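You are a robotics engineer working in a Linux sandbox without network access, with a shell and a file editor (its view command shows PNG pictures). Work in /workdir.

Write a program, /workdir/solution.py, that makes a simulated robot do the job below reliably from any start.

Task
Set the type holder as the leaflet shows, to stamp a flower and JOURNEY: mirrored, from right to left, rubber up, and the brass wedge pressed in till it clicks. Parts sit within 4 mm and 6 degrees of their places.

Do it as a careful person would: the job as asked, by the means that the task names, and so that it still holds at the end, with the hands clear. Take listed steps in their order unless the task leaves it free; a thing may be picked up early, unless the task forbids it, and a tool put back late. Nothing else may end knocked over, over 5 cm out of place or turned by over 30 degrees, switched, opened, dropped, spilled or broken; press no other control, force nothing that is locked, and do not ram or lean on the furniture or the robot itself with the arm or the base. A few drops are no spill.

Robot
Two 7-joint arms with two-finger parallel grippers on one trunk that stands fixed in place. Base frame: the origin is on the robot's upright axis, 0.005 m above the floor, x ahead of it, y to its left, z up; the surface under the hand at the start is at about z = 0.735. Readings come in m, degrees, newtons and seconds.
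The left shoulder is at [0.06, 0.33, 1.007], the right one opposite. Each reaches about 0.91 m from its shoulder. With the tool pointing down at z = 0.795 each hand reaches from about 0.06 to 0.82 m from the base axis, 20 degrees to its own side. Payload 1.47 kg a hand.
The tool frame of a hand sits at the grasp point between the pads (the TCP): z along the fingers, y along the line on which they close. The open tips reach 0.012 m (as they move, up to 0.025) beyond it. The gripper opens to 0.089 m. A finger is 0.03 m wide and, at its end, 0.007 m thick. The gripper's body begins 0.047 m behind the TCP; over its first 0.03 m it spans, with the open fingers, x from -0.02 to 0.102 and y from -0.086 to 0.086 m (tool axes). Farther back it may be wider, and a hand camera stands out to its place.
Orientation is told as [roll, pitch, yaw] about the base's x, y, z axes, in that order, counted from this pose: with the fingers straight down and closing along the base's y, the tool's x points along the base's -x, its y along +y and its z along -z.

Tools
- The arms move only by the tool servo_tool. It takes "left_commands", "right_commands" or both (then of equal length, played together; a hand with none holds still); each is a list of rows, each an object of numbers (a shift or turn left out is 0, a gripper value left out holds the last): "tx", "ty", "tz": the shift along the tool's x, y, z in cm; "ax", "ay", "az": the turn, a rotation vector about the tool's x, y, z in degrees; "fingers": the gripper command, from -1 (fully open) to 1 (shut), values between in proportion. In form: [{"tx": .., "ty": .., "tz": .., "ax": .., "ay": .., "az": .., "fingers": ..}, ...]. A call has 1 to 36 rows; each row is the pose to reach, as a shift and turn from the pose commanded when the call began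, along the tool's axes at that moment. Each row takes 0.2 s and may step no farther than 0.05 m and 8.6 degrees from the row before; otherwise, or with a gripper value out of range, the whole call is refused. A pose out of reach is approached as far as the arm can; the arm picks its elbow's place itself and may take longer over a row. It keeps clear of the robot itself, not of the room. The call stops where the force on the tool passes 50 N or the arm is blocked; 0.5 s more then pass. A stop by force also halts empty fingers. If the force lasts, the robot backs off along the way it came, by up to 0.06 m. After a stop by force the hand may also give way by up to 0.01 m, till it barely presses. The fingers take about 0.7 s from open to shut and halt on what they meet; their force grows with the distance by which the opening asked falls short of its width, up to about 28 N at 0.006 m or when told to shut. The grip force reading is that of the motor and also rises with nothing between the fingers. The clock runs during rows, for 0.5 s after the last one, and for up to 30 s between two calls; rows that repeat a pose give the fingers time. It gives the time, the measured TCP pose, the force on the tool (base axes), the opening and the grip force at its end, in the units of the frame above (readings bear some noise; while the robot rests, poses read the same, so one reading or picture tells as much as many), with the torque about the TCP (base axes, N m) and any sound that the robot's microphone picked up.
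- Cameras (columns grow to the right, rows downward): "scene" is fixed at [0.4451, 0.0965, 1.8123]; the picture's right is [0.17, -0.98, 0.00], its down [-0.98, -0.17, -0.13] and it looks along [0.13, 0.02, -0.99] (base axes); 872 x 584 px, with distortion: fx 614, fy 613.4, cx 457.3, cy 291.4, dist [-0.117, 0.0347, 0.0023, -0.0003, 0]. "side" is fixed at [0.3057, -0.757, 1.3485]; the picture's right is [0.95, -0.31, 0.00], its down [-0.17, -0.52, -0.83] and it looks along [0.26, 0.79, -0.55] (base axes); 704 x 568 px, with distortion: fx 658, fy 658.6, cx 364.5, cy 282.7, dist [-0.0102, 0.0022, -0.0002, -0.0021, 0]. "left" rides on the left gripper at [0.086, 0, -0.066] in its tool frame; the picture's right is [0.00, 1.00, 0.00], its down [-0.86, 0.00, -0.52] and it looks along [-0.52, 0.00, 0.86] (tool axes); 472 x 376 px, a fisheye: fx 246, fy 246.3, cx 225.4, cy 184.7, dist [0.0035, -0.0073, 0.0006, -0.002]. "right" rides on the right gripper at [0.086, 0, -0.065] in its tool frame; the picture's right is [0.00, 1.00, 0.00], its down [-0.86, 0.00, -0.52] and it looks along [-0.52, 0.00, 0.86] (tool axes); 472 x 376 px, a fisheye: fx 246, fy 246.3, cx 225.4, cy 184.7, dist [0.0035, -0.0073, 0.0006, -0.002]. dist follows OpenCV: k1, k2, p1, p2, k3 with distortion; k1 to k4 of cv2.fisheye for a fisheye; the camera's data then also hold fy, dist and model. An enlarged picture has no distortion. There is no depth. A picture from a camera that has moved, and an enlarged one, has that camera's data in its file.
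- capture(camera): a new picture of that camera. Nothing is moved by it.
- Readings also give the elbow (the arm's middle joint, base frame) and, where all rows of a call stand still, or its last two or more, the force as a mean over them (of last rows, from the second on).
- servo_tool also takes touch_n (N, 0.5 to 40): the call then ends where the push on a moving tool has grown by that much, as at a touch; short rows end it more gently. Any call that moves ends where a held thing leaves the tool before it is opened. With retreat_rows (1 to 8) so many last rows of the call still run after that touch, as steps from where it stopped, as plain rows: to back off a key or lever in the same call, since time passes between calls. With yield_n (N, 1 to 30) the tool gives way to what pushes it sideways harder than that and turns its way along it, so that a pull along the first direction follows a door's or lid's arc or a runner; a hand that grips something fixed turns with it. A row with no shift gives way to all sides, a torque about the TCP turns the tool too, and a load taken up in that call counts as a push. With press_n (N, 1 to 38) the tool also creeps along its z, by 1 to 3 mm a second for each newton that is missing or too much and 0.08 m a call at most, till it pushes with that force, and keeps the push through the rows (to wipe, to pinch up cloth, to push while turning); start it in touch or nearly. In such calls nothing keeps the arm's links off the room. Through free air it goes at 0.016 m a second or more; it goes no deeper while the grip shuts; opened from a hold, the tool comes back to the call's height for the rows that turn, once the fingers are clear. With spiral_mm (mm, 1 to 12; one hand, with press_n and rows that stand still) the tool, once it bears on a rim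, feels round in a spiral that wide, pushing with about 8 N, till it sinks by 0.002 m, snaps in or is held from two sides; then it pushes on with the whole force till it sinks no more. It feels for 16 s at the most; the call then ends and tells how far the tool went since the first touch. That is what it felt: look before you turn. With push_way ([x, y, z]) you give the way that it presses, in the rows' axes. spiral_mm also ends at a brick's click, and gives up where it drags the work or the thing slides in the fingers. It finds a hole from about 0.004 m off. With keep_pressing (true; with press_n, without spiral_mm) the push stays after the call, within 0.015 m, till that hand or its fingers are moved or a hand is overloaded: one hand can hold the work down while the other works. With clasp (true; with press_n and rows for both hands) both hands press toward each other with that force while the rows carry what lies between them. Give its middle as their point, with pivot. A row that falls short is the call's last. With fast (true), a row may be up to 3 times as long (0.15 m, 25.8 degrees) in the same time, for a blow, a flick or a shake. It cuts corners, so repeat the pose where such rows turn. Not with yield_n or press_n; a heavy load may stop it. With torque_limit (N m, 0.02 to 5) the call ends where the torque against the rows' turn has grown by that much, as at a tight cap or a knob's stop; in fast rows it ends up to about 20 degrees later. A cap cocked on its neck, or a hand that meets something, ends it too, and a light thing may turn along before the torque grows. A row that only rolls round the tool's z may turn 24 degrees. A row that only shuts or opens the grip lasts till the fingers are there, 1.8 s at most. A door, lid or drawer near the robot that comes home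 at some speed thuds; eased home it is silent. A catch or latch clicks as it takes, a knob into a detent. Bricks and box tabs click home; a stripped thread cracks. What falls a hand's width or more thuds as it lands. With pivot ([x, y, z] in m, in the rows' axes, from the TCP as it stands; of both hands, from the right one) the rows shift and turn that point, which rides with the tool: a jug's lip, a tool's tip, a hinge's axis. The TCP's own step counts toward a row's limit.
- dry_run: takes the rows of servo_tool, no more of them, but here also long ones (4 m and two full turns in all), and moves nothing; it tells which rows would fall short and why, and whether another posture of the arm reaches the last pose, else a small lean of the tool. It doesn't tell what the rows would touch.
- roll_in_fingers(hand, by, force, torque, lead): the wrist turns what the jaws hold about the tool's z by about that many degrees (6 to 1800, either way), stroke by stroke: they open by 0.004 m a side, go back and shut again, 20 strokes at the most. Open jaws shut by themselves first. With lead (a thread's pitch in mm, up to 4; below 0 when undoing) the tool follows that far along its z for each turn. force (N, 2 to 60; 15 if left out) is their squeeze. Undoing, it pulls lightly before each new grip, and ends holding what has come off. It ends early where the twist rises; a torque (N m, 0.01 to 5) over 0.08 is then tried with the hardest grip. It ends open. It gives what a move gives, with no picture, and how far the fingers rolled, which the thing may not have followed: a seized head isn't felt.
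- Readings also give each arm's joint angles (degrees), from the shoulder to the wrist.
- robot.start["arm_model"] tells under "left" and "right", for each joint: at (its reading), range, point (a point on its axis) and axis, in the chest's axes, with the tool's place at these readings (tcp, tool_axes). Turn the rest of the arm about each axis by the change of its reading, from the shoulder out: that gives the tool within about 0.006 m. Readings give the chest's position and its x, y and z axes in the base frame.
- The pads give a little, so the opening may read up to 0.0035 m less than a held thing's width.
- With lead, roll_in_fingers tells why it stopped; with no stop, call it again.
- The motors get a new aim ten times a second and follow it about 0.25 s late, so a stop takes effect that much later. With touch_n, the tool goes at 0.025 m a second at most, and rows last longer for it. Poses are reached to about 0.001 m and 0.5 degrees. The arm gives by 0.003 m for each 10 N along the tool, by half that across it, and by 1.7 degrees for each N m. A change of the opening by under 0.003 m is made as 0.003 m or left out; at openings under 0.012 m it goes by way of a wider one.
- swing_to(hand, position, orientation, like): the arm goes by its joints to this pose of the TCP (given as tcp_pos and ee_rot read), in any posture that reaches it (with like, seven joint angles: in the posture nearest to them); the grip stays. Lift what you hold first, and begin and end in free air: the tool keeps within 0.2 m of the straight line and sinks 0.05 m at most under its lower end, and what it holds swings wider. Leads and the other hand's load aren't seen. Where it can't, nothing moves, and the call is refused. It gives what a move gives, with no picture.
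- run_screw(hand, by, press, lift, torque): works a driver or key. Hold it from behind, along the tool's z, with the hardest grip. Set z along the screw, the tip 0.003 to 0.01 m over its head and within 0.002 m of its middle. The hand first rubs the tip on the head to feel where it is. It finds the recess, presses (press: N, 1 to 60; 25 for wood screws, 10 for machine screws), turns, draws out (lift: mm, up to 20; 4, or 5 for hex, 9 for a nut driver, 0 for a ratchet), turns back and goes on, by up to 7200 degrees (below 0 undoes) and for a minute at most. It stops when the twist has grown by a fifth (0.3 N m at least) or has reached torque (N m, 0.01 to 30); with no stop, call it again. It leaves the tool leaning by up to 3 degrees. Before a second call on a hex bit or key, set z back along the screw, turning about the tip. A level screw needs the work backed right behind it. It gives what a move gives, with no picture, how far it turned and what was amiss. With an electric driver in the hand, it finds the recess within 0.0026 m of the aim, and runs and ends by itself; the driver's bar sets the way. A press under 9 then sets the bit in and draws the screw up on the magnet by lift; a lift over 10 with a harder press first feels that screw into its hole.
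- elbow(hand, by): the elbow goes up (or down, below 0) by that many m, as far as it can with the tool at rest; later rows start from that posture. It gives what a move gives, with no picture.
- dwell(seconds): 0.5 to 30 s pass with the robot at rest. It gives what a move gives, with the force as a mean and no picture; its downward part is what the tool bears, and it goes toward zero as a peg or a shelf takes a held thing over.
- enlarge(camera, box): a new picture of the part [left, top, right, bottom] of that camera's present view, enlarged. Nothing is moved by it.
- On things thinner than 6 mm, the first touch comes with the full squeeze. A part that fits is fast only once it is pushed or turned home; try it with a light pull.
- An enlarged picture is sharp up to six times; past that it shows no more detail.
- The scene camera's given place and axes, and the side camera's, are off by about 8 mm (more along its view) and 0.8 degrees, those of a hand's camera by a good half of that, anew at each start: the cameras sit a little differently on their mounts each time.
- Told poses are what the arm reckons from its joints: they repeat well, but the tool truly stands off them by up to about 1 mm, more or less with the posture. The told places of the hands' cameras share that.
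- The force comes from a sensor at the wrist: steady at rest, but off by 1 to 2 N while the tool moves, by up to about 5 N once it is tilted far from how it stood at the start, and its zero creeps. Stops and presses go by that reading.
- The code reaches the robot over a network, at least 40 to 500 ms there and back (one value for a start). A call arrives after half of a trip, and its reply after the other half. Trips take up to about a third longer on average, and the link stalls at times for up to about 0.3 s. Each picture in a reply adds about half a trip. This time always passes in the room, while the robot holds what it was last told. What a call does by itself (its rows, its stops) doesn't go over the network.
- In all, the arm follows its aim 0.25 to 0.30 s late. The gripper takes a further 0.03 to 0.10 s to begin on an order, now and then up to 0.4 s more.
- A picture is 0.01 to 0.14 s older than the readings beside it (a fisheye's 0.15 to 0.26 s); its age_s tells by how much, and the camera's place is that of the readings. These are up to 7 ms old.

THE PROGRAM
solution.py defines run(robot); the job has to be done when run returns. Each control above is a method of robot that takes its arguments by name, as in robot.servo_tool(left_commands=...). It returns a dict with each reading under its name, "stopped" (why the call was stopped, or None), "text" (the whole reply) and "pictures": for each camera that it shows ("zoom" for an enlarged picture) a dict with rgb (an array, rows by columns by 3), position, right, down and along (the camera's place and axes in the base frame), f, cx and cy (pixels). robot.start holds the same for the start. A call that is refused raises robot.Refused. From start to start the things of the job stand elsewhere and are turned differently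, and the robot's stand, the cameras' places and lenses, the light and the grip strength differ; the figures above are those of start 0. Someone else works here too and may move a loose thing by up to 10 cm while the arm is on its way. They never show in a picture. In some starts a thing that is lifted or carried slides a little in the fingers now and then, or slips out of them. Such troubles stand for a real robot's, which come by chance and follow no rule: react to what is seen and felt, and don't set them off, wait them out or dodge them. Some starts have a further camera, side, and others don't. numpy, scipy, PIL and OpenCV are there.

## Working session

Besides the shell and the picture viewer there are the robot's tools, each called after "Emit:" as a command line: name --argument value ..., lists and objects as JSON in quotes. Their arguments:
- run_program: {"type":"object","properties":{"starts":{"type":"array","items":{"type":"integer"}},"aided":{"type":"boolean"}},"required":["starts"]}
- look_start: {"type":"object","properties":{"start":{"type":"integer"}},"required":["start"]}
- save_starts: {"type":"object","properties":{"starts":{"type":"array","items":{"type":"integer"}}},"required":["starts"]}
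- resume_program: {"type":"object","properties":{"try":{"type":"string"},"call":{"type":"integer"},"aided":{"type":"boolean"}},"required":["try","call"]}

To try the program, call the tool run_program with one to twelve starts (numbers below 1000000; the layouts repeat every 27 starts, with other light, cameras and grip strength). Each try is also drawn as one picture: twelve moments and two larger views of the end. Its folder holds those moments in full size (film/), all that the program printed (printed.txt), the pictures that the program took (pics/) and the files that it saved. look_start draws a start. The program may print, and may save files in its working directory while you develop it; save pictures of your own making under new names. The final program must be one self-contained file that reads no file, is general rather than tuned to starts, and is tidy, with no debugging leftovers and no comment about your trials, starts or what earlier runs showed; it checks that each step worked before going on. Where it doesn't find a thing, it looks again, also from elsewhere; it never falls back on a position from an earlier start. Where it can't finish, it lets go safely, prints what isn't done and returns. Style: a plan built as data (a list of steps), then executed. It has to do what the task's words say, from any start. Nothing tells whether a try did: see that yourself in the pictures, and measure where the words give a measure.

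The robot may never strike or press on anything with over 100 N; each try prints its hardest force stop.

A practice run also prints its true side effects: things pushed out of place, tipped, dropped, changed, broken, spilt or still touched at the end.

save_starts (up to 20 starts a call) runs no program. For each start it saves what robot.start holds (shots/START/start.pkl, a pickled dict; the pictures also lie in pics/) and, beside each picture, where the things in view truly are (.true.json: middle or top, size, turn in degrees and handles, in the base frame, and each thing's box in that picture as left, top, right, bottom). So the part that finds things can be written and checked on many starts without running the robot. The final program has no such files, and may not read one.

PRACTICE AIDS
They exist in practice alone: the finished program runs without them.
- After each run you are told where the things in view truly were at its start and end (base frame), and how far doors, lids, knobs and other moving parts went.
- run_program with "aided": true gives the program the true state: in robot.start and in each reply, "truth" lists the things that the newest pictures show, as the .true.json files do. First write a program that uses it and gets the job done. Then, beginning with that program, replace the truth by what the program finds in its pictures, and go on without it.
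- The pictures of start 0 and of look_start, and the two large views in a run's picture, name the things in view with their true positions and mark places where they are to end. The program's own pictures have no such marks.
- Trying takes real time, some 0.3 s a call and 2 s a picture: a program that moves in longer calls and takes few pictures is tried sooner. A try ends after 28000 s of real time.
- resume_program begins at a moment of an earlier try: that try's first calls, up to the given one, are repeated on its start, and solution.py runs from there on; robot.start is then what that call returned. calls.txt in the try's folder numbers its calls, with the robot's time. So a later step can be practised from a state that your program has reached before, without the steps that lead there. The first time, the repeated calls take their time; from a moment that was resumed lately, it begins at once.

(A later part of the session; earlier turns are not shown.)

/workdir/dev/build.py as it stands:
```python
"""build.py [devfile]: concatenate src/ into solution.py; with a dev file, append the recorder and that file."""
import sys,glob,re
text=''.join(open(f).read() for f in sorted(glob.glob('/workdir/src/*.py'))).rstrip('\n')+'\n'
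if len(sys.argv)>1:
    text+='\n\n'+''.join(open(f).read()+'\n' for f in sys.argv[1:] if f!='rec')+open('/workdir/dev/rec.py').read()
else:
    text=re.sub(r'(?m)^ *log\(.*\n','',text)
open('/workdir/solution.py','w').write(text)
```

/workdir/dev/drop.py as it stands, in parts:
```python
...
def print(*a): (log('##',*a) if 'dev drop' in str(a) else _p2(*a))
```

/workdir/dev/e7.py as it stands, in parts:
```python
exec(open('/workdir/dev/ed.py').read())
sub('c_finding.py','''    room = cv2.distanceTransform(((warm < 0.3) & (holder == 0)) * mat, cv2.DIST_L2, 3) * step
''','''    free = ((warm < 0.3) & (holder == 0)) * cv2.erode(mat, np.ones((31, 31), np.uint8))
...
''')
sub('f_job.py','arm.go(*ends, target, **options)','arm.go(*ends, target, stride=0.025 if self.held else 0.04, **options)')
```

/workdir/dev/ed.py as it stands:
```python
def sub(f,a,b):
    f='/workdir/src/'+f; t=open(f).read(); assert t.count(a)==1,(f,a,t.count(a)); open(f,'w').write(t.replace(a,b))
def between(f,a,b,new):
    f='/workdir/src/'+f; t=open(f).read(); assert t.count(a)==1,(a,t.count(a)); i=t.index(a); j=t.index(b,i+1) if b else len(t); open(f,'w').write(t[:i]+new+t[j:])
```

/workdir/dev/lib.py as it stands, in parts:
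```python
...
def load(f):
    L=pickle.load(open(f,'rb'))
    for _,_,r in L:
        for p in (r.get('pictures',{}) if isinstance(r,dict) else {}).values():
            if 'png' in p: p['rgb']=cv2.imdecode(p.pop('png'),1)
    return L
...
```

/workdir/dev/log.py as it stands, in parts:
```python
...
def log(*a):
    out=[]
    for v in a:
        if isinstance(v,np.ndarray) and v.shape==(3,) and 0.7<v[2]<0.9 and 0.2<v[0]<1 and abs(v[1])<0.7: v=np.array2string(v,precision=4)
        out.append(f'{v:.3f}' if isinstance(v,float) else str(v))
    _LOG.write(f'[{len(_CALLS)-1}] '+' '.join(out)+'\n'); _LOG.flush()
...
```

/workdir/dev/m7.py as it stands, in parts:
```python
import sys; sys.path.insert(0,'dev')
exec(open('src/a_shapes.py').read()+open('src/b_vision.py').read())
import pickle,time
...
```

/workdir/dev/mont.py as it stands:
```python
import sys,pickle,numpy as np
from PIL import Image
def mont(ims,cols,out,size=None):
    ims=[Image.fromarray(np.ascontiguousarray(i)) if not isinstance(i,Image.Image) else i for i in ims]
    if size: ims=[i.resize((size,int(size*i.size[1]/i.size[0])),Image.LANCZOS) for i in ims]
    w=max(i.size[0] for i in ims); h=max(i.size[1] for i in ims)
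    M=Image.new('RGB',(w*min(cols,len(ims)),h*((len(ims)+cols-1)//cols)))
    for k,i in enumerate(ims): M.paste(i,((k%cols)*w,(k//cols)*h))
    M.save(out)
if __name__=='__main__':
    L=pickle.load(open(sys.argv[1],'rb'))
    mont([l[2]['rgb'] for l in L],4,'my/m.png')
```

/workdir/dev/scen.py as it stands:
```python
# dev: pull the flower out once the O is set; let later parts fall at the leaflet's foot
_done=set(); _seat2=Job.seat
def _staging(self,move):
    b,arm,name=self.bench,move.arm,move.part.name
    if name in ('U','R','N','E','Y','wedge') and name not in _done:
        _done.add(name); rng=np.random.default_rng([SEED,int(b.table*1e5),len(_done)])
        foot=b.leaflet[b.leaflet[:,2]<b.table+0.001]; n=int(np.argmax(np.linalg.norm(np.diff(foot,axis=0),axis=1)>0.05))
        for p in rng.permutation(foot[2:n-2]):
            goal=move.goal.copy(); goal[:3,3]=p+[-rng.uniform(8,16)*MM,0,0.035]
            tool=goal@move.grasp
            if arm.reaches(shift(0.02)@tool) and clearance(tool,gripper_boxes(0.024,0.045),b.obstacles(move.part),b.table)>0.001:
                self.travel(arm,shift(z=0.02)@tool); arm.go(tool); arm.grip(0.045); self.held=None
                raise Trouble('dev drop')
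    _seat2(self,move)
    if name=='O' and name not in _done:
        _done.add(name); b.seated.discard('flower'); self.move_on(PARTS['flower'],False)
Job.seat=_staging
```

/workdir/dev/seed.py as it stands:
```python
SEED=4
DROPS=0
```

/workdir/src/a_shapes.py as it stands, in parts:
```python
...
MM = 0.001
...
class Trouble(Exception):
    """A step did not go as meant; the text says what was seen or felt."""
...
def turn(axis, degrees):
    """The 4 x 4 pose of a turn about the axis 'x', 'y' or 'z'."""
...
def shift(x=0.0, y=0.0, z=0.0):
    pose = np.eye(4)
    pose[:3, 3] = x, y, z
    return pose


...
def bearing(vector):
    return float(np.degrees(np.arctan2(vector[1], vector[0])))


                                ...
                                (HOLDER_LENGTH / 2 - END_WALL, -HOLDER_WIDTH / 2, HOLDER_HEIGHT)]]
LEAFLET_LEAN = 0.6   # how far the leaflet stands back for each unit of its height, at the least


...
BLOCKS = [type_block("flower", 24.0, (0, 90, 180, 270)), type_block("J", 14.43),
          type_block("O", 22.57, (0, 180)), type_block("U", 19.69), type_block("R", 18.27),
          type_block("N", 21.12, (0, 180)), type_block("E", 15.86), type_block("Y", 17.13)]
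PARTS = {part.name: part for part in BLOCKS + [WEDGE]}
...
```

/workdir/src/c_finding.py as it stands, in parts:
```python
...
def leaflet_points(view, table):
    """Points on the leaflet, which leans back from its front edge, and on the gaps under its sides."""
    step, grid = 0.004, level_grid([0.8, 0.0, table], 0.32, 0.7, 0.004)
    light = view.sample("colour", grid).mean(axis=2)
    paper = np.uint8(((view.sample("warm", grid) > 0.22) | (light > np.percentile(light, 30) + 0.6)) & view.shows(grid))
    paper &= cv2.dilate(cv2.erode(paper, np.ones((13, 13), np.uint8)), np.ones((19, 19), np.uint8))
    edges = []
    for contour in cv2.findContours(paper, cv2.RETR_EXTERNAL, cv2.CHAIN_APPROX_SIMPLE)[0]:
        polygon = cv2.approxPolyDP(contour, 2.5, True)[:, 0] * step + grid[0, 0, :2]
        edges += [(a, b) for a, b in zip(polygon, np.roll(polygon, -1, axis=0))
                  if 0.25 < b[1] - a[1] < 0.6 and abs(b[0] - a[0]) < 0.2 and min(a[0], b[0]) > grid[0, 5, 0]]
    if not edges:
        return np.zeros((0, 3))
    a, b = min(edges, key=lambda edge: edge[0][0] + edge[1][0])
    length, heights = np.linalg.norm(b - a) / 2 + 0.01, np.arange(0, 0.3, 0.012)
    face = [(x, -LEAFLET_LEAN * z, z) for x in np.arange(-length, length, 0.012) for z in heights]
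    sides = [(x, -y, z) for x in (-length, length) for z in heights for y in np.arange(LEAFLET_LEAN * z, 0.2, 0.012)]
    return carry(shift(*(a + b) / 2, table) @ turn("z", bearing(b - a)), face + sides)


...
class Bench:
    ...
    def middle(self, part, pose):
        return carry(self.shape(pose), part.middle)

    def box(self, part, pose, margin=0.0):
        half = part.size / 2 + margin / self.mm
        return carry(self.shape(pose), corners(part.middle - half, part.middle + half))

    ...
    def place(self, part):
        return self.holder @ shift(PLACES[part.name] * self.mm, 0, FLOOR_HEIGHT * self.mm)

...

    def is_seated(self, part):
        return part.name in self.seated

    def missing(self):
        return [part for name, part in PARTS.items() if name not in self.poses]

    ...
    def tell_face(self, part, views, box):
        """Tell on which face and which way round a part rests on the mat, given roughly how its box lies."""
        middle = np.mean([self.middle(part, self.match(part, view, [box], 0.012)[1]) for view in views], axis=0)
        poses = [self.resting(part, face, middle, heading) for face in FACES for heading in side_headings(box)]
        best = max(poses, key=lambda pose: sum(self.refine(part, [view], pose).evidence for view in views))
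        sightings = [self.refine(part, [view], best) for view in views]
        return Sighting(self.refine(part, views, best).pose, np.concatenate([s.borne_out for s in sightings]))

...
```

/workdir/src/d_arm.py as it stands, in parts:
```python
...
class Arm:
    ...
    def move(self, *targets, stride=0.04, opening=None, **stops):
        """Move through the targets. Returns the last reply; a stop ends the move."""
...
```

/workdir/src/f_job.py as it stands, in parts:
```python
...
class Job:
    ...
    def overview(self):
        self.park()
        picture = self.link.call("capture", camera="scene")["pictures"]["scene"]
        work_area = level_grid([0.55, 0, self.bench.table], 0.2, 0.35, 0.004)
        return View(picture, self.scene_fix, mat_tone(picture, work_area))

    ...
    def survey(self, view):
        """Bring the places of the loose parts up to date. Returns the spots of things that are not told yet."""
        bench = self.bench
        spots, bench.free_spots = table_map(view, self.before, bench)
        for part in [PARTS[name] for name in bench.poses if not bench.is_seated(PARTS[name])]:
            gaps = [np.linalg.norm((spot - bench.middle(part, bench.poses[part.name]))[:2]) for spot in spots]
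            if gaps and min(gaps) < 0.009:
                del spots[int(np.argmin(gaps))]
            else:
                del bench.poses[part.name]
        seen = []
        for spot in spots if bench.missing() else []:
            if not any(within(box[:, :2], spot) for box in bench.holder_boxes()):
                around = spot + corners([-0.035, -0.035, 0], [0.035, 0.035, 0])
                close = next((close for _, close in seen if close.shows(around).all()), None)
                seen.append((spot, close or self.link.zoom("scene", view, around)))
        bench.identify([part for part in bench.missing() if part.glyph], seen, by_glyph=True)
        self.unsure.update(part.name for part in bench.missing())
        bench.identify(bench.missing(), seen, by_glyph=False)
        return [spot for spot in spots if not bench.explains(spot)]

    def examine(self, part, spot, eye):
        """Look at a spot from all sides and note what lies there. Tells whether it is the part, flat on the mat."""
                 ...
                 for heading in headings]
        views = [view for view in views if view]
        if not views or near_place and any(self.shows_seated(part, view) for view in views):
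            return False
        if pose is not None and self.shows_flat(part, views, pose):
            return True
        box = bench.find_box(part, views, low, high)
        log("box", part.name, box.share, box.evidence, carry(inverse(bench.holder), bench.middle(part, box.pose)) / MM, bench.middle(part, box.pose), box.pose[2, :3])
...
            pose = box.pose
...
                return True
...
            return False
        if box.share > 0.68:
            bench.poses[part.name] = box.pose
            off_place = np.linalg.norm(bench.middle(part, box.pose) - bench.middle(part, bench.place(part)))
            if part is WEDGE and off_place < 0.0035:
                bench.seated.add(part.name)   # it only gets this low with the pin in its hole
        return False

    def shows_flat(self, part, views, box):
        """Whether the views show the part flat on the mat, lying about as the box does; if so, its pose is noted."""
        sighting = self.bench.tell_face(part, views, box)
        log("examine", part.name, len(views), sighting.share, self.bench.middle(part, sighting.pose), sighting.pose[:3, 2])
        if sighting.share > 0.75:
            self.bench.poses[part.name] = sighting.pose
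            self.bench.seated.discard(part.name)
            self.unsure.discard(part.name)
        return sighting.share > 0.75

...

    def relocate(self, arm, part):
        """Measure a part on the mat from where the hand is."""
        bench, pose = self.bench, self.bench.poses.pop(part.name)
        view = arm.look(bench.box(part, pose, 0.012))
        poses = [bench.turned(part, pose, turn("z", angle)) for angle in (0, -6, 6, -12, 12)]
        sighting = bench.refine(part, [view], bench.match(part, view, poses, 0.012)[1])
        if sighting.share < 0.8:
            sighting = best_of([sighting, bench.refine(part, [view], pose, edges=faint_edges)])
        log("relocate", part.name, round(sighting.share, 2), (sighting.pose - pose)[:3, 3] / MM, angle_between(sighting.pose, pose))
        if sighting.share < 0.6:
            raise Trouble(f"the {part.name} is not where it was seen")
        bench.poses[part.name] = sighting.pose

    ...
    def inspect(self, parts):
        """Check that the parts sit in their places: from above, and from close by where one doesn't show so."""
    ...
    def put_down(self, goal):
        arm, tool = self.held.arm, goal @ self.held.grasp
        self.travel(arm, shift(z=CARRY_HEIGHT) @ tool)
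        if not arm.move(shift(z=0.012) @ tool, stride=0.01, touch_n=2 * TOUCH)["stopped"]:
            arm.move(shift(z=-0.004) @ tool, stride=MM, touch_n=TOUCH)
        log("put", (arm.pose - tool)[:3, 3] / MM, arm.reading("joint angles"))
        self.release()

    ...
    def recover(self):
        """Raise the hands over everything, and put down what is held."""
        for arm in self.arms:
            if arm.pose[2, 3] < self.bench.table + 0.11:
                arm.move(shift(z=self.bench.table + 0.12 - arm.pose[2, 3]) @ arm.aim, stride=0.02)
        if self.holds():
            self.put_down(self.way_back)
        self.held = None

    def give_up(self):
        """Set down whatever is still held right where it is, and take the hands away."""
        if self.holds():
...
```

View /workdir/my/t59.png

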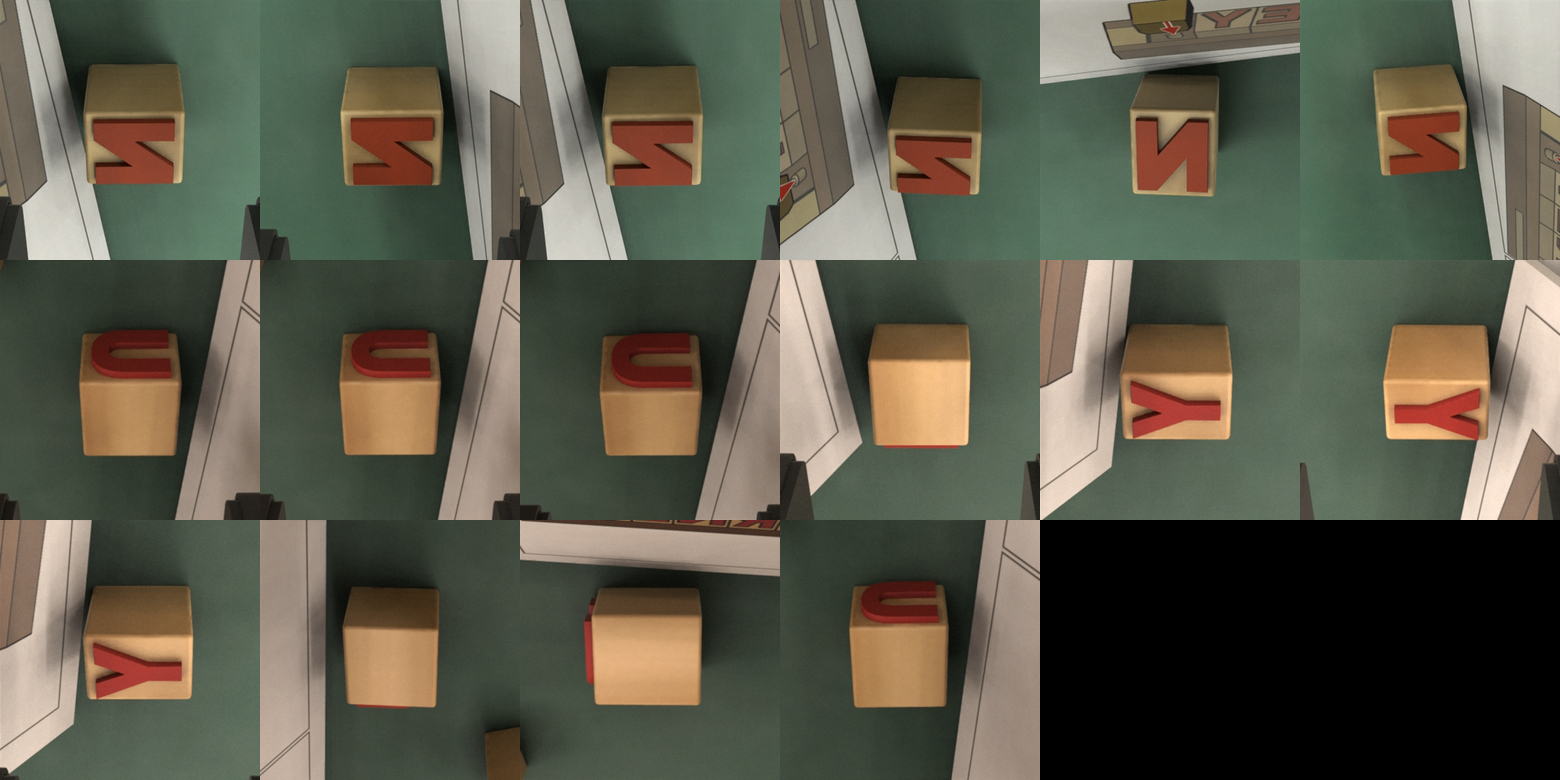

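```bash
cd /workdir && python3 - <<'E'
import sys; sys.path.insert(0,'dev')
from ed import *
sub('a_shapes.py','''LEAFLET_LEAN = 0.6   # how far the leaflet stands back for each unit of its height, at the least
''','''LEAFLET_LEAN = 0.66                        # how far it stands back for each unit of its height, at the least
LEAFLET_MARGIN = shift(y=0.005, z=0.012)   # the room kept before and over its lower edge
''')
sub('c_finding.py','''turn("z", bearing(b - a)), face + sides)''','''turn("z", bearing(b - a)) @ LEAFLET_MARGIN, face + sides)''')
t=open('dev/scen.py').read()
t=t.replace('b.table+0.001','b.table+0.013').replace('p+[-rng.uniform(8,16)*MM,0,0.035]','p+[-rng.uniform(4,12)*MM,0,0.033]').replace("goal=move.goal.copy()","goal=move.goal@turn('z',rng.uniform(-45,45))").replace("if name=='O' and","if name=='O' and SEED==4 and").replace("('U','R','N','E','Y','wedge')","PARTS")
open('dev/scen.py','w').write(t)
E
printf 'SEED=5\nDROPS=0\n' > dev/seed.py; python3 dev/build.py dev/log.py dev/seed.py dev/drop.py dev/scen.py
```

```text
(no output)
```

Emit:
run_program --starts '[63,55,65,66]' --aided true

```text
start 63: the program ran to its end; ended at 1455 s after 822 calls; force stops 0; side effects: none; picture: runs/024_start63/film.png
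truly, at the start (base frame, m): flower type block middle [0.48, -0.027, 0.761], turned 9.0 degrees; letter j type block middle [0.67, -0.243, 0.761], turned 6.0 degrees; letter o type block middle [0.516, -0.181, 0.761], turned 13.0 degrees; letter u type block middle [0.588, -0.25, 0.761], turned -166.0 degrees; letter r type block middle [0.673, 0.215, 0.761], turned 103.0 degrees; letter n type block middle [0.643, -0.305, 0.761], turned -101.0 degrees; letter e type block middle [0.666, -0.126, 0.761], turned 21.0 degrees; letter y type block middle [0.612, 0.174, 0.761], turned -141.0 degrees; brass wedge middle [0.664, -0.011, 0.754], turned 62.0 degrees; type holder middle [0.579, -0.103, 0.758], turned -90.0 degrees
truly, at the end (base frame, m): flower type block middle [0.58, -0.178, 0.772], turned 90.0 degrees; letter j type block middle [0.58, -0.158, 0.772], turned -90.0 degrees; letter o type block middle [0.58, -0.139, 0.772], turned 90.0 degrees; letter u type block middle [0.58, -0.118, 0.772], turned -90.0 degrees; letter r type block middle [0.58, -0.097, 0.772], turned -90.0 degrees; letter n type block middle [0.58, -0.076, 0.772], turned -90.0 degrees; letter e type block middle [0.709, -0.21, 0.754], turned -85.0 degrees; letter y type block middle [0.612, 0.174, 0.761], turned -141.0 degrees; brass wedge middle [0.664, -0.011, 0.754], turned 62.0 degrees
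set the flower block: the flower is not where it was seen
set the E block: the E was not found
set the R block: the E was not found
set the R block: the E was not found
set the R block: the E was not found
set the R block: the E was not found
set the R block: the E was not found
set the R block: the E was not found
set the R block: the E was not found
set the R block: the E was not found
Not done: set the R block; set the E block; set the Y block; set the wedge on its pin; press the wedge in till it clicks; take the hands away and look over the stamp
real 950 cpu 113

start 55: the program ran to its end; ended at 1005 s after 641 calls; force stops 0; side effects: none; picture: runs/024_start55/film.png
truly, at the start (base frame, m): flower type block middle [0.472, 0.02, 0.755], turned -125.0 degrees; letter j type block middle [0.597, -0.345, 0.755], turned -49.0 degrees; letter o type block middle [0.584, -0.266, 0.755], turned -107.0 degrees; letter u type block middle [0.571, -0.544, 0.755], turned -94.0 degrees; letter r type block middle [0.472, 0.093, 0.755], turned 4.0 degrees; letter n type block middle [0.467, -0.197, 0.755], turned 1.0 degrees; letter e type block middle [0.444, -0.109, 0.755], turned -37.0 degrees; letter y type block middle [0.378, -0.1, 0.755], turned -10.0 degrees; brass wedge middle [0.674, 0.076, 0.749], turned 177.0 degrees; type holder middle [0.537, -0.132, 0.753], turned -91.0 degrees
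truly, at the end (base frame, m): flower type block middle [0.537, -0.204, 0.767], turned -91.0 degrees; letter j type block middle [0.537, -0.186, 0.767], turned -91.0 degrees; letter o type block middle [0.538, -0.167, 0.767], turned -91.0 degrees; letter u type block middle [0.538, -0.146, 0.767], turned -91.0 degrees; letter r type block middle [0.538, -0.127, 0.767], turned -91.0 degrees; letter n type block middle [0.538, -0.108, 0.767], turned 89.0 degrees; letter e type block middle [0.539, -0.09, 0.767], turned -91.0 degrees; letter y type block middle [0.539, -0.073, 0.767], turned -91.0 degrees; brass wedge middle [0.539, -0.057, 0.764], turned -91.0 degrees
set the flower block: the flower is not where it was seen
Done.
real 653 cpu 25

start 65: the program ran to its end; ended at 965 s after 628 calls; force stops 0; side effects: none; picture: runs/024_start65/film.png
truly, at the start (base frame, m): flower type block middle [0.525, 0.151, 0.745], turned 151.0 degrees; letter j type block middle [0.419, -0.03, 0.745], turned -107.0 degrees; letter o type block middle [0.63, 0.026, 0.745], turned 179.0 degrees; letter u type block middle [0.664, -0.163, 0.745], turned 72.0 degrees; letter r type block middle [0.572, -0.186, 0.745], turned -106.0 degrees; letter n type block middle [0.506, -0.115, 0.745], turned 177.0 degrees; letter e type block middle [0.693, -0.265, 0.745], turned -159.0 degrees; letter y type block middle [0.485, 0.23, 0.745], turned 170.0 degrees; brass wedge middle [0.594, 0.157, 0.739], turned 81.0 degrees; type holder middle [0.558, -0.02, 0.743], turned -85.0 degrees
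truly, at the end (base frame, m): flower type block middle [0.566, -0.095, 0.757], turned 95.0 degrees; letter j type block middle [0.564, -0.075, 0.757], turned -85.0 degrees; letter o type block middle [0.562, -0.056, 0.757], turned -85.0 degrees; letter u type block middle [0.56, -0.033, 0.757], turned -85.0 degrees; letter r type block middle [0.558, -0.014, 0.757], turned -85.0 degrees; letter n type block middle [0.557, 0.006, 0.757], turned -85.0 degrees; letter e type block middle [0.555, 0.025, 0.757], turned -85.0 degrees; letter y type block middle [0.553, 0.042, 0.757], turned -85.0 degrees; brass wedge middle [0.551, 0.059, 0.755], turned 95.0 degrees
set the flower block: a finger met something beside the flower
Done.
real 620 cpu 31

start 66: the program ran to its end; ended at 977 s after 628 calls; force stops 0; side effects: none; picture: runs/024_start66/film.png
truly, at the start (base frame, m): flower type block middle [0.672, 0.261, 0.746], turned -109.0 degrees; letter j type block middle [0.586, -0.221, 0.746], turned 47.0 degrees; letter o type block middle [0.662, 0.081, 0.746], turned -40.0 degrees; letter u type block middle [0.543, -0.152, 0.746], turned -115.0 degrees; letter r type block middle [0.653, -0.089, 0.746], turned 127.0 degrees; letter n type block middle [0.472, -0.039, 0.746], turned 58.0 degrees; letter e type block middle [0.407, -0.248, 0.746], turned 45.0 degrees; letter y type block middle [0.5, 0.275, 0.746], turned 93.0 degrees; brass wedge middle [0.643, 0.158, 0.739], turned -62.0 degrees; type holder middle [0.57, 0.002, 0.743], turned -90.0 degrees
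truly, at the end (base frame, m): flower type block middle [0.57, -0.074, 0.758], turned -90.0 degrees; letter j type block middle [0.57, -0.054, 0.758], turned -90.0 degrees; letter o type block middle [0.57, -0.035, 0.758], turned -90.0 degrees; letter u type block middle [0.571, -0.013, 0.758], turned -90.0 degrees; letter r type block middle [0.571, 0.007, 0.758], turned -90.0 degrees; letter n type block middle [0.571, 0.027, 0.758], turned 90.0 degrees; letter e type block middle [0.571, 0.046, 0.758], turned -90.0 degrees; letter y type block middle [0.571, 0.064, 0.758], turned -91.0 degrees; brass wedge middle [0.571, 0.082, 0.755], turned 89.0 degrees
Done.
real 619 cpu 20
```

```bash
cd /workdir && n=$(grep -n "E was not found" runs/024_start63/log.txt | head -1 | cut -d: -f1); sed -n "$((n-26)),$((n+36))p" runs/024_start63/log.txt | cut -c1-130; grep -B4 "not where it was seen\|met something" runs/024_start*/log.txt | cut -c1-150; grep -c "dev drop" runs/024*/log.txt
```

```text
[629]    -3.000 [-0.59  0.12 -0.66]  [ 0.9 -1.   3.5]
[633] seated N [-0.47  0.76 -0.39] 1.152 share 100
[637] inspect flower 1.000 [-0.24  0.81 -0.11]
[637] inspect J 1.000 [-0.06  0.67 -0.14]
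[637] inspect O 1.000 [0.15 0.63 0.26]
[637] inspect U 1.000 [ 0.34  0.85 -0.15]
[637] inspect R 1.000 [-0.69  0.83  0.19]
[637] inspect N 1.000 [-1.54  0.73 -0.46]
[637] move E right seating 1.800 0.039 [ 0.5793 -0.0581  0.7585]
[640] relocate E 1.000 [ 0.71 -0.31  0.44] 0.604
[644] grip E right 24.400 24.611 [ 0.61 -0.59 -0.85] [0.  0.1 0. ] [  2.2  45.1  21.6  84.8 -18.6  53.6   7.9]
[648] ## set the E block: dev drop
[652] truth E [0.709, -0.21, 0.754] [107. 130.   7.] -85.000 90
[662] box E 0.929 328 [107.31 129.98   8.4 ] [ 0.709  -0.2105  0.755 ] [-1.    0.01 -0.  ]
[662] examine E 3 0.678 [ 0.7091 -0.2103  0.7549] [-0.13 -0.99  0.  ]
[662] examine wedge 3 0.476 [ 0.7091 -0.2124  0.7547] [-0.13 -0.99  0.  ]
[662] examine flower 3 0.496 [ 0.7093 -0.2106  0.7584] [-0.12 -0.99  0.  ]
[662] examine J 3 0.508 [ 0.7076 -0.212   0.7541] [-0.99  0.13  0.  ]
[662] examine O 3 0.569 [ 0.7092 -0.2105  0.7577] [-0.12 -0.99  0.  ]
[662] examine U 3 0.647 [ 0.709  -0.2104  0.7563] [-0.12 -0.99  0.  ]
[662] examine R 3 0.812 [ 0.7092 -0.2109  0.7549] [-0.13 -0.99  0.  ]
[675] seated E [ 6.8   0.24 -0.44] 0.808 share 27
[675] seated E [ 7.68  0.88 -0.96] 1.308 share 21
[675] seated E [ 8.11  1.34 -0.92] 0.876 share 29
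[675] seated E [-0.42 -1.36 -2.01] 1.005 share 24
[675] box E 0.541 29 [-51.08  -2.57  33.39] [ 0.5767 -0.0519  0.78  ] [-0.05  0.01 -1.  ]
[675] ## set the E block: the E was not found
[679] truth E [0.709, -0.21, 0.754] [107. 130.   7.] -85.000 90
[680] inspect flower 1.000 [-0.25  0.81 -0.07]
[680] inspect J 1.000 [-0.06  0.67 -0.17]
[680] inspect O 1.000 [0.15 0.64 0.27]
[680] inspect U 1.000 [ 0.34  0.84 -0.13]
[680] inspect N 1.000 [-1.54  0.72 -0.42]
[681] truth E [0.709, -0.21, 0.754] [107. 130.   7.] -85.000 90
[693] seated E [ 6.82  0.5  -0.3 ] 1.008 share 23
[693] seated E [-0.27 -0.22  0.3 ] 0.478 share 21
[693] seated E [ 8.15  1.46 -0.78] 0.861 share 29
[693] seated E [7.27 0.23 0.6 ] 0.619 share 24
[693] box E 0.557 39 [-46.49   1.35  23.79] [ 0.5806 -0.0565  0.7704] [-0.03  0.08 -1.  ]
[693] ## set the R block: the E was not found
[697] truth E [0.709, -0.21, 0.754] [107. 130.   7.] -85.000 90
[698] inspect flower 1.000 [-0.25  0.81 -0.1 ]
[698] inspect J 1.000 [-0.05  0.67 -0.2 ]
[698] inspect O 1.000 [0.15 0.63 0.23]
[698] inspect U 1.000 [ 0.34  0.85 -0.16]
[698] inspect N 1.000 [-1.53  0.72 -0.44]
[699] truth E [0.709, -0.21, 0.754] [107. 130.   7.] -85.000 90
[711] seated E [ 7.17  0.55 -0.23] 0.966 share 27
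[711] seated E [-0.22 -0.2   0.27] 0.472 share 21
[711] seated E [ 8.42  1.49 -0.63] 0.929 share 29
[711] seated E [7.39 0.07 0.37] 0.856 share 24
[711] box E 0.630 105 [-50.84   0.97  29.4 ] [ 0.5803 -0.0521  0.7761] [-0.99  0.1   0.03]
[711] ## set the R block: the E was not found
[715] truth E [0.709, -0.21, 0.754] [107. 130.   7.] -85.000 90
[716] inspect flower 1.000 [-0.25  0.8  -0.11]
[716] inspect J 1.000 [-0.05  0.67 -0.23]
[716] inspect O 1.000 [0.15 0.64 0.28]
[716] inspect U 1.000 [ 0.34  0.85 -0.2 ]
[716] inspect N 1.000 [-1.54  0.72 -0.42]
[717] truth E [0.709, -0.21, 0.754] [107. 130.   7.] -85.000 90
[729] seated E [-7.88 -0.1   1.17] 1.097 share 21
[729] seated E [-0.35 -0.1   0.13] 0.833 share 21
[729] seated E [ 8.06  1.41 -0.95] 0.868 share 29
runs/024_start55/log.txt-[61] survey flower 1.860 [0.4726 0.0209 0.7552] 55 1
runs/024_start55/log.txt-[61] survey wedge 1.650 [0.6775 0.0773 0.7492] 177 0
runs/024_start55/log.txt-[62] move flower right seating 1.600 0.038 [ 0.5368 -0.2037  0.753 ]
runs/024_start55/log.txt-[65] relocate flower 0.000 [  2. -10.   0.] 12.000
runs/024_start55/log.txt:[65] ## set the flower block: the flower is not where it was seen
--
runs/024_start63/log.txt-[61] survey flower 1.890 [ 0.4795 -0.0269  0.7609] 8 1
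runs/024_start63/log.txt-[61] survey wedge 1.910 [ 0.6641 -0.0111  0.7545] -118 0
runs/024_start63/log.txt-[62] move flower right seating 1.600 0.039 [ 0.5791 -0.178   0.7585]
runs/024_start63/log.txt-[65] relocate flower 0.000 [0. 0. 0.] 0.000
runs/024_start63/log.txt:[65] ## set the flower block: the flower is not where it was seen
--
runs/024_start65/log.txt-[87] examine flower 3 0.996 [0.728  0.2378 0.7459] [0. 0. 1.]
runs/024_start65/log.txt-[90] move flower left seating 4.900 0.035 [ 0.5649 -0.0936  0.7437]
runs/024_start65/log.txt-[93] relocate flower 1.000 [-0.06 -0.32  0.58] 0.372
runs/024_start65/log.txt-[96] met [ 0.02 -0.2  -3.31]
runs/024_start65/log.txt:[96] ## set the flower block: a finger met something beside the flower
runs/024_start55/log.txt:5
runs/024_start63/log.txt:7
runs/024_start65/log.txt:5
runs/024_start66/log.txt:4
```

```bash
cd /workdir && python3 - <<'E'
import sys; sys.path.insert(0,'dev')
from ed import *
sub('c_finding.py','''    def is_seated(self, part):''','''    def touches_mat(self, part, pose):
        return self.box(part, pose)[:, 2].min() < self.table + 0.004

    def is_seated(self, part):''')
sub('c_finding.py','''    def missing(self):''','''    def loose(self):
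        return [part for part in PARTS.values() if not self.is_seated(part)]

    def missing(self):''')
between('f_job.py','        if box.share > 0.45 and','        if box.share > 0.68:','''        if box.share > 0.45 and bench.touches_mat(part, box.pose):
            pose = box.pose
            if self.shows_flat(part, views, pose):
                return True
        others = [other for other in bench.loose() if other is not part and other.name in self.unsure]
        if pose is not None and any(self.shows_flat(other, views, pose, box.share) for other in others):
            return False
''')
between('f_job.py','    def shows_flat(','    def relocate(','''    def shows_flat(self, part, views, box, to_beat=0.0):
        """Whether the views show the part flat on the mat, lying about as the box does; if so, its pose is noted."""
        sighting = self.bench.tell_face(part, views, box)
        log("examine", part.name, len(views), sighting.share, self.bench.middle(part, sighting.pose), sighting.pose[:3, 2])
        if shown := sighting.share > max(0.75, to_beat):
            self.bench.poses[part.name] = sighting.pose
            self.unsure.discard(part.name)
        return shown

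    def find(self, part):
        """Make sure of where the part is, and of the line unless the part may hide it. Tells whether it lies flat."""
        view, bench = self.overview(), self.bench
        spots = self.survey(view)
        flat = part.name in bench.poses and part.name not in self.unsure
        if part.name in bench.poses:
            spots.insert(0, bench.middle(part, bench.poses[part.name]))
        for spot in spots + [bench.middle(part, bench.place(part))]:
            flat = flat or self.examine(part, spot, view.eye)
            if part.name in bench.poses:
                break
        else:
            raise Trouble(f"the {part.name} was not found")
        if bench.touches_mat(part, bench.poses[part.name]):
            self.inspect([other for other in BLOCKS if bench.is_seated(other)])
        if flat:
            self.taken.discard(part.name)
        if self.taken <= bench.seated:
            self.before = view
        return flat

''')
sub('f_job.py','''        for part in [PARTS[name] for name in bench.poses if not bench.is_seated(PARTS[name])]:''','''        for part in [part for part in bench.loose() if part.name in bench.poses]:''')
sub('f_job.py','''"""Raise the hands over everything, and put down what is held."""''','''"""Raise the hands over everything, put down what is held, and forget where the loose parts were."""''')
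sub('f_job.py','''            self.put_down(self.way_back)
        self.held = None
''','''            self.put_down(self.way_back)
        self.held = None
        for part in self.bench.loose():
            self.bench.poses.pop(part.name, None)
''')
E
sed -n '/def examine/,/def shows_flat/p' src/f_job.py
printf 'SEED=6\nDROPS=1\n' > dev/seed.py; python3 dev/build.py dev/log.py dev/seed.py dev/drop.py dev/scen.py; rm -f runs/021*/calls.pkl runs/023*/calls.pkl
```

```text
    def examine(self, part, spot, eye):
        """Look at a spot from all sides and note what lies there. Tells whether it is the part, flat on the mat."""
        bench, pose = self.bench, self.bench.poses.pop(part.name, None)
        low, high = (np.append(cast(spot[None], eye, bench.table + z), bench.table + z) for z in (0.007, 0.055))
        middles = [low, high] if pose is None else [spot]
        near_place = part.glyph and np.linalg.norm((spot - bench.place(part)[:3, 3])[:2]) < 0.025
        middles += [bench.middle(part, bench.place(part))] if near_place else []
        region = np.vstack([middle + corners([-0.024] * 3, [0.024] * 3) for middle in middles])
        arm = min(self.arms, key=lambda arm: np.linalg.norm(arm.shoulder - spot))
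        headings = sorted(side_headings(bench.holder if pose is None else pose),
                          key=lambda heading: wrap(heading - bearing(spot - arm.shoulder)))
        views = [self.look_from(arm, region.mean(axis=0) + 0.02 * turn("z", heading)[:3, 0], heading, 0, 0.075, region)
                 for heading in headings]
        views = [view for view in views if view]
        if not views or near_place and any(self.shows_seated(part, view) for view in views):
            return False
        if pose is not None and self.shows_flat(part, views, pose):
            return True
        box = bench.find_box(part, views, low, high)
        log("box", part.name, box.share, box.evidence, carry(inverse(bench.holder), bench.middle(part, box.pose)) / MM, bench.middle(part, box.pose), box.pose[2, :3])
        if box.share > 0.45 and bench.touches_mat(part, box.pose):
            pose = box.pose
            if self.shows_flat(part, views, pose):
                return True
        others = [other for other in bench.loose() if other is not part and other.name in self.unsure]
        if pose is not None and any(self.shows_flat(other, views, pose, box.share) for other in others):
            return False
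        if box.share > 0.68:
            bench.poses[part.name] = box.pose
            off_place = np.linalg.norm(bench.middle(part, box.pose) - bench.middle(part, bench.place(part)))
            if part is WEDGE and off_place < 0.0035:
                bench.seated.add(part.name)   # it only gets this low with the pin in its hole
        return False

    def shows_flat(self, part, views, box, to_beat=0.0):
```

Emit:
run_program --starts '[63,60,67,68,69,70]' --aided true

```text
start 63: the program ran to its end; ended at 2457 s after 1444 calls; force stops 0; side effects: none; picture: runs/025_start63/film.png
truly, at the start (base frame, m): flower type block middle [0.48, -0.027, 0.761], turned 9.0 degrees; letter j type block middle [0.67, -0.243, 0.761], turned 6.0 degrees; letter o type block middle [0.516, -0.181, 0.761], turned 13.0 degrees; letter u type block middle [0.588, -0.25, 0.761], turned -166.0 degrees; letter r type block middle [0.673, 0.215, 0.761], turned 103.0 degrees; letter n type block middle [0.643, -0.305, 0.761], turned -101.0 degrees; letter e type block middle [0.666, -0.126, 0.761], turned 21.0 degrees; letter y type block middle [0.612, 0.174, 0.761], turned -141.0 degrees; brass wedge middle [0.664, -0.011, 0.754], turned 62.0 degrees; type holder middle [0.579, -0.103, 0.758], turned -90.0 degrees
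truly, at the end (base frame, m): flower type block middle [0.58, -0.178, 0.772], turned 90.0 degrees; letter j type block middle [0.58, -0.158, 0.772], turned -90.0 degrees; letter o type block middle [0.58, -0.138, 0.772], turned 89.0 degrees; letter u type block middle [0.579, -0.117, 0.772], turned -91.0 degrees; letter r type block middle [0.58, -0.097, 0.772], turned -90.0 degrees; letter n type block middle [0.58, -0.077, 0.772], turned -90.0 degrees; letter e type block middle [0.58, -0.058, 0.772], turned -90.0 degrees; letter y type block middle [0.58, -0.041, 0.772], turned -90.0 degrees; brass wedge middle [0.58, -0.024, 0.77], turned 90.0 degrees
set the wedge on its pin: a finger met something beside the wedge
set the wedge on its pin: a finger met something beside the wedge
Done.
real 1502 cpu 86

start 60: the program ran to its end; ended at 2437 s after 1379 calls; force stops 0; side effects: none; picture: runs/025_start60/film.png
truly, at the start (base frame, m): flower type block middle [0.482, -0.019, 0.748], turned 177.0 degrees; letter j type block middle [0.724, -0.114, 0.748], turned -95.0 degrees; letter o type block middle [0.43, 0.033, 0.748], turned 117.0 degrees; letter u type block middle [0.712, -0.267, 0.748], turned 55.0 degrees; letter r type block middle [0.719, 0.104, 0.748], turned 160.0 degrees; letter n type block middle [0.562, -0.248, 0.748], turned 30.0 degrees; letter e type block middle [0.692, -0.074, 0.748], turned 89.0 degrees; letter y type block middle [0.639, 0.047, 0.748], turned 161.0 degrees; brass wedge middle [0.634, 0.129, 0.742], turned 22.0 degrees; type holder middle [0.602, -0.111, 0.746], turned -95.0 degrees
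truly, at the end (base frame, m): flower type block middle [0.597, -0.181, 0.76], turned 175.0 degrees; letter j type block middle [0.599, -0.163, 0.76], turned -95.0 degrees; letter o type block middle [0.6, -0.145, 0.76], turned -95.0 degrees; letter u type block middle [0.602, -0.124, 0.76], turned -95.0 degrees; letter r type block middle [0.603, -0.106, 0.76], turned -95.0 degrees; letter n type block middle [0.605, -0.087, 0.76], turned 85.0 degrees; letter e type block middle [0.606, -0.068, 0.76], turned -95.0 degrees; letter y type block middle [0.608, -0.051, 0.76], turned -95.0 degrees; brass wedge middle [0.609, -0.035, 0.757], turned -95.0 degrees
Done.
real 1477 cpu 110

start 67: the program ran to its end; ended at 2280 s after 1315 calls; force stops 0; side effects: none; picture: runs/025_start67/film.png
truly, at the start (base frame, m): flower type block middle [0.531, -0.126, 0.75], turned -94.0 degrees; letter j type block middle [0.405, -0.233, 0.75], turned -15.0 degrees; letter o type block middle [0.706, -0.086, 0.75], turned -179.0 degrees; letter u type block middle [0.635, -0.398, 0.75], turned 114.0 degrees; letter r type block middle [0.651, 0.302, 0.75], turned -126.0 degrees; letter n type block middle [0.652, -0.003, 0.75], turned 27.0 degrees; letter e type block middle [0.676, -0.248, 0.75], turned 157.0 degrees; letter y type block middle [0.582, 0.162, 0.75], turned 56.0 degrees; brass wedge middle [0.584, 0.066, 0.743], turned -65.0 degrees; type holder middle [0.596, -0.086, 0.747], turned -84.0 degrees
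truly, at the end (base frame, m): flower type block middle [0.604, -0.161, 0.761], turned 96.0 degrees; letter j type block middle [0.602, -0.141, 0.761], turned -84.0 degrees; letter o type block middle [0.6, -0.123, 0.761], turned 96.0 degrees; letter u type block middle [0.597, -0.101, 0.761], turned -84.0 degrees; letter r type block middle [0.595, -0.082, 0.761], turned -84.0 degrees; letter n type block middle [0.593, -0.062, 0.761], turned -84.0 degrees; letter e type block middle [0.591, -0.042, 0.761], turned -84.0 degrees; letter y type block middle [0.589, -0.026, 0.761], turned -84.0 degrees; brass wedge middle [0.588, -0.008, 0.759], turned 96.0 degrees
set the flower block: the part slipped out of the right hand
set the J block: the part slipped out of the right hand
set the J block: the part slipped out of the right hand
set the R block: the part slipped out of the left hand
Done.
real 1440 cpu 132

start 68: the program ran to its end; ended at 1999 s after 1151 calls; force stops 0; side effects: none; picture: runs/025_start68/film.png
truly, at the start (base frame, m): flower type block middle [0.537, 0.043, 0.75], turned 166.0 degrees; letter j type block middle [0.622, -0.373, 0.75], turned 95.0 degrees; letter o type block middle [0.799, 0.125, 0.75], turned -83.0 degrees; letter u type block middle [0.642, -0.29, 0.75], turned -73.0 degrees; letter r type block middle [0.733, -0.114, 0.75], turned -150.0 degrees; letter n type block middle [0.722, -0.172, 0.75], turned 159.0 degrees; letter e type block middle [0.593, 0.003, 0.75], turned -32.0 degrees; letter y type block middle [0.507, 0.14, 0.75], turned 173.0 degrees; brass wedge middle [0.658, 0.085, 0.744], turned -55.0 degrees
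truly, at the end (base frame, m): flower type block middle [0.617, -0.224, 0.762], turned 89.0 degrees; letter j type block middle [0.617, -0.205, 0.762], turned -91.0 degrees; letter o type block middle [0.617, -0.186, 0.762], turned 89.0 degrees; letter u type block middle [0.618, -0.165, 0.762], turned -91.0 degrees; letter r type block middle [0.618, -0.146, 0.762], turned -91.0 degrees; letter n type block middle [0.619, -0.126, 0.762], turned 89.0 degrees; letter e type block middle [0.619, -0.107, 0.762], turned -91.0 degrees; letter y type block middle [0.619, -0.09, 0.762], turned -91.0 degrees; brass wedge middle [0.619, -0.073, 0.759], turned 89.0 degrees
set the flower block: the part slipped out of the right hand
set the flower block: the flower is not where it was seen
set the U block: the part slipped out of the right hand
set the U block: the part slipped out of the right hand
set the R block: the part slipped out of the right hand
set the wedge on its pin: the part slipped out of the right hand
Done.
real 1213 cpu 74

start 69: the program ran to its end; ended at 1921 s after 1173 calls; force stops 0; side effects: none; picture: runs/025_start69/film.png
truly, at the start (base frame, m): flower type block middle [0.574, -0.009, 0.749], turned 140.0 degrees; letter j type block middle [0.77, -0.207, 0.749], turned -62.0 degrees; letter o type block middle [0.762, -0.149, 0.749], turned 149.0 degrees; letter u type block middle [0.688, -0.491, 0.749], turned -23.0 degrees; letter r type block middle [0.58, 0.134, 0.749], turned 120.0 degrees; letter n type block middle [0.687, -0.251, 0.749], turned -104.0 degrees; letter e type block middle [0.581, -0.174, 0.749], turned 4.0 degrees; letter y type block middle [0.69, 0.134, 0.749], turned 19.0 degrees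; brass wedge middle [0.728, -0.055, 0.742], turned -139.0 degrees; type holder middle [0.645, -0.078, 0.746], turned -84.0 degrees
truly, at the end (base frame, m): flower type block middle [0.654, -0.153, 0.76], turned 96.0 degrees; letter j type block middle [0.655, -0.133, 0.765], turned -84.0 degrees; letter o type block middle [0.65, -0.114, 0.76], turned 96.0 degrees; letter u type block middle [0.648, -0.093, 0.76], turned -84.0 degrees; letter r type block middle [0.645, -0.072, 0.76], turned -84.0 degrees; letter n type block middle [0.643, -0.052, 0.76], turned 96.0 degrees; letter e type block middle [0.699, 0.099, 0.747], turned 91.0 degrees; letter y type block middle [0.692, 0.134, 0.749], turned 20.0 degrees; brass wedge middle [0.728, -0.055, 0.742], turned -139.0 degrees
set the U block: the U is not where it was seen
set the E block: the E was not found
set the E block: the E was not found
set the E block: the E was not found
set the E block: a finger met something beside the E
set the E block: the E was not found
set the E block: the E was not found
set the E block: the E was not found
set the E block: a finger met something beside the E
set the E block: a finger met something beside the E
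Not done: set the E block; set the Y block; set the wedge on its pin; press the wedge in till it clicks; take the hands away and look over the stamp
real 1200 cpu 133

start 70: the program ran to its end; ended at 2203 s after 1308 calls; force stops 0; side effects: none; picture: runs/025_start70/film.png
truly, at the start (base frame, m): flower type block middle [0.493, -0.079, 0.756], turned -32.0 degrees; letter j type block middle [0.767, -0.443, 0.756], turned 124.0 degrees; letter o type block middle [0.519, 0.235, 0.756], turned -42.0 degrees; letter u type block middle [0.501, -0.289, 0.756], turned -138.0 degrees; letter r type block middle [0.474, 0.01, 0.756], turned -31.0 degrees; letter n type block middle [0.707, -0.021, 0.756], turned -125.0 degrees; letter e type block middle [0.729, -0.27, 0.756], turned -93.0 degrees; letter y type block middle [0.379, 0.024, 0.756], turned 41.0 degrees; brass wedge middle [0.625, 0.045, 0.75], turned 3.0 degrees; type holder middle [0.621, -0.113, 0.754], turned -84.0 degrees
truly, at the end (base frame, m): flower type block middle [0.629, -0.183, 0.768], turned -174.0 degrees; letter j type block middle [0.627, -0.165, 0.768], turned -84.0 degrees; letter o type block middle [0.625, -0.147, 0.768], turned 97.0 degrees; letter u type block middle [0.623, -0.126, 0.768], turned -84.0 degrees; letter r type block middle [0.621, -0.107, 0.768], turned -84.0 degrees; letter n type block middle [0.62, -0.088, 0.768], turned -84.0 degrees; letter e type block middle [0.618, -0.07, 0.768], turned -84.0 degrees; letter y type block middle [0.616, -0.054, 0.768], turned -85.0 degrees; brass wedge middle [0.614, -0.038, 0.765], turned 96.0 degrees
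set the flower block: the part slipped out of the right hand
set the J block: the J is not where it was seen
set the R block: the R was not found
set the R block: the R was not found
set the R block: the R was not found
set the R block: the R was not found
set the E block: the part slipped out of the right hand
set the E block: the part slipped out of the right hand
set the Y block: the part slipped out of the left hand
Done.
real 1488 cpu 175
```

```bash
cd /workdir && grep -n " J " runs/025_start69/log.txt | cut -c1-140 | sed -n '1,200p' | grep -E "move|seated|inspect|##" | tail -32; n=$(grep -n "move J.*seating" runs/025_start69/log.txt | tail -1 | cut -d: -f1); sed -n "$n,$((n+14))p" runs/025_start69/log.txt | cut -c1-150; cat > dev/t60.py <<'E'
import sys; sys.path.insert(0,'/workdir/dev')
from lib import *
L=load('/workdir/runs/025_start69/calls.pkl'); last=None
for i,l in enumerate(L):
    T=l[2].get('truth'); T=(T['things'] if isinstance(T,dict) else T) or []
    for t in T:
        if t['name'].startswith('letter j'):
            cur=(t['centre'],t['yaw'],t['tilt'])
            if cur!=last and i>200: print(i,l[0],cur)
            last=cur
E
python3 dev/t60.py | tail -12
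```

```text
217:[645] seated J [ 2.49 -1.57  0.4 ] 0.189 share 19
218:[645] seated J [ 0.33  2.02 -0.34] 1.165 share 85
229:[680] inspect J 0.233 [1.64 0.75 2.3 ]
230:[689] seated J [ 2.52 -1.8   0.22] 0.245 share 24
231:[689] seated J [ 0.36  2.08 -0.32] 1.210 share 85
241:[709] inspect J 0.233 [1.64 0.68 2.39]
242:[718] seated J [-9.21 -0.32  0.21] 0.373 share 19
243:[718] seated J [ 0.28  2.1  -0.37] 1.179 share 87
257:[744] inspect J 0.233 [1.7  0.51 2.52]
258:[753] seated J [ 2.55 -1.76  0.45] 0.333 share 19
259:[753] seated J [ 0.4   2.1  -0.48] 1.132 share 83
276:[785] inspect J 0.217 [1.58 0.41 1.75]
277:[794] seated J [ 2.62 -1.79  0.35] 0.130 share 21
278:[794] seated J [ 0.13  1.85 -0.17] 1.020 share 83
289:[826] inspect J 0.200 [1.58 0.41 1.69]
290:[835] seated J [ 3.05 -1.95  0.88] 0.282 share 22
291:[835] seated J [ 0.53  1.98 -0.31] 1.066 share 83
302:[856] inspect J 0.250 [1.61 0.79 2.2 ]
303:[865] seated J [ 2.51 -1.73  0.43] 0.235 share 19
304:[865] seated J [ 0.44  1.96 -0.31] 1.031 share 83
319:[891] inspect J 0.217 [1.54 0.62 1.71]
320:[900] seated J [ 2.56 -1.72  0.38] 0.185 share 22
321:[900] seated J [ 0.8   1.96 -0.22] 1.187 share 83
383:[1005] inspect J 0.250 [1.64 0.35 2.26]
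384:[1014] seated J [ 2.59 -1.77  0.28] 0.374 share 21
385:[1014] seated J [ 0.56  2.17 -0.5 ] 1.175 share 85
447:[1116] inspect J 0.233 [1.59 0.7  2.09]
448:[1125] seated J [ 2.55 -1.62  0.34] 0.128 share 22
449:[1125] seated J [ 0.54  2.02 -0.35] 1.206 share 83
466:[1152] inspect J 0.233 [1.56 0.6  1.77]
467:[1161] seated J [ 2.58 -1.61  0.4 ] 0.265 share 19
468:[1161] seated J [ 0.24  1.96 -0.23] 1.185 share 85
[191] move J right seating 1.900 0.039 [ 0.651  -0.1334  0.7462]
[194] relocate J 1.000 [ 1.28 -0.4   0.42] 0.189
[198] grip J right 24.300 24.668 [-0.45 -0.1  -0.54] [ 0.  -0.5  0.1] [ 17.3  25.3  26.  121.3 -18.5  36.8 -33.7]
[201] ## set the J block: dev drop
[211] survey O 1.920 [ 0.767  -0.1488  0.7485] 147 1
[211] survey R 1.910 [0.5793 0.1348 0.7485] 122 1
[211] survey U 1.900 [ 0.6863 -0.491   0.7485] -23 1
[211] survey N 1.900 [ 0.6857 -0.2512  0.7485] 78 1
[211] survey E 1.890 [ 0.5797 -0.1743  0.7485] 3 1
[211] survey Y 1.890 [0.69   0.1347 0.7485] 21 1
[211] survey J 1.750 [ 0.7299 -0.0567  0.7417] -49 0
[220] examine J 3 0.714 [ 0.7272 -0.0545  0.742 ] [-0.66  0.75  0.  ]
[220] box J 0.711 144 [-14.04  85.03   8.14] [ 0.7279 -0.0551  0.7424] [1.   0.04 0.06]
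[220] examine J 3 0.697 [ 0.729  -0.0566  0.742 ] [ 0.66 -0.75  0.  ]
[220] examine wedge 3 0.855 [ 0.728  -0.0556  0.7425] [0.75 0.66 0.  ]
201 servo_tool ([0.654, -0.13, 0.766], -86.0, 20)
388 servo_tool ([0.654, -0.131, 0.766], -86.0, 20)
389 servo_tool ([0.654, -0.132, 0.765], -84.0, 19)
580 servo_tool ([0.655, -0.132, 0.765], -84.0, 19)
581 servo_tool ([0.655, -0.133, 0.765], -84.0, 19)
```

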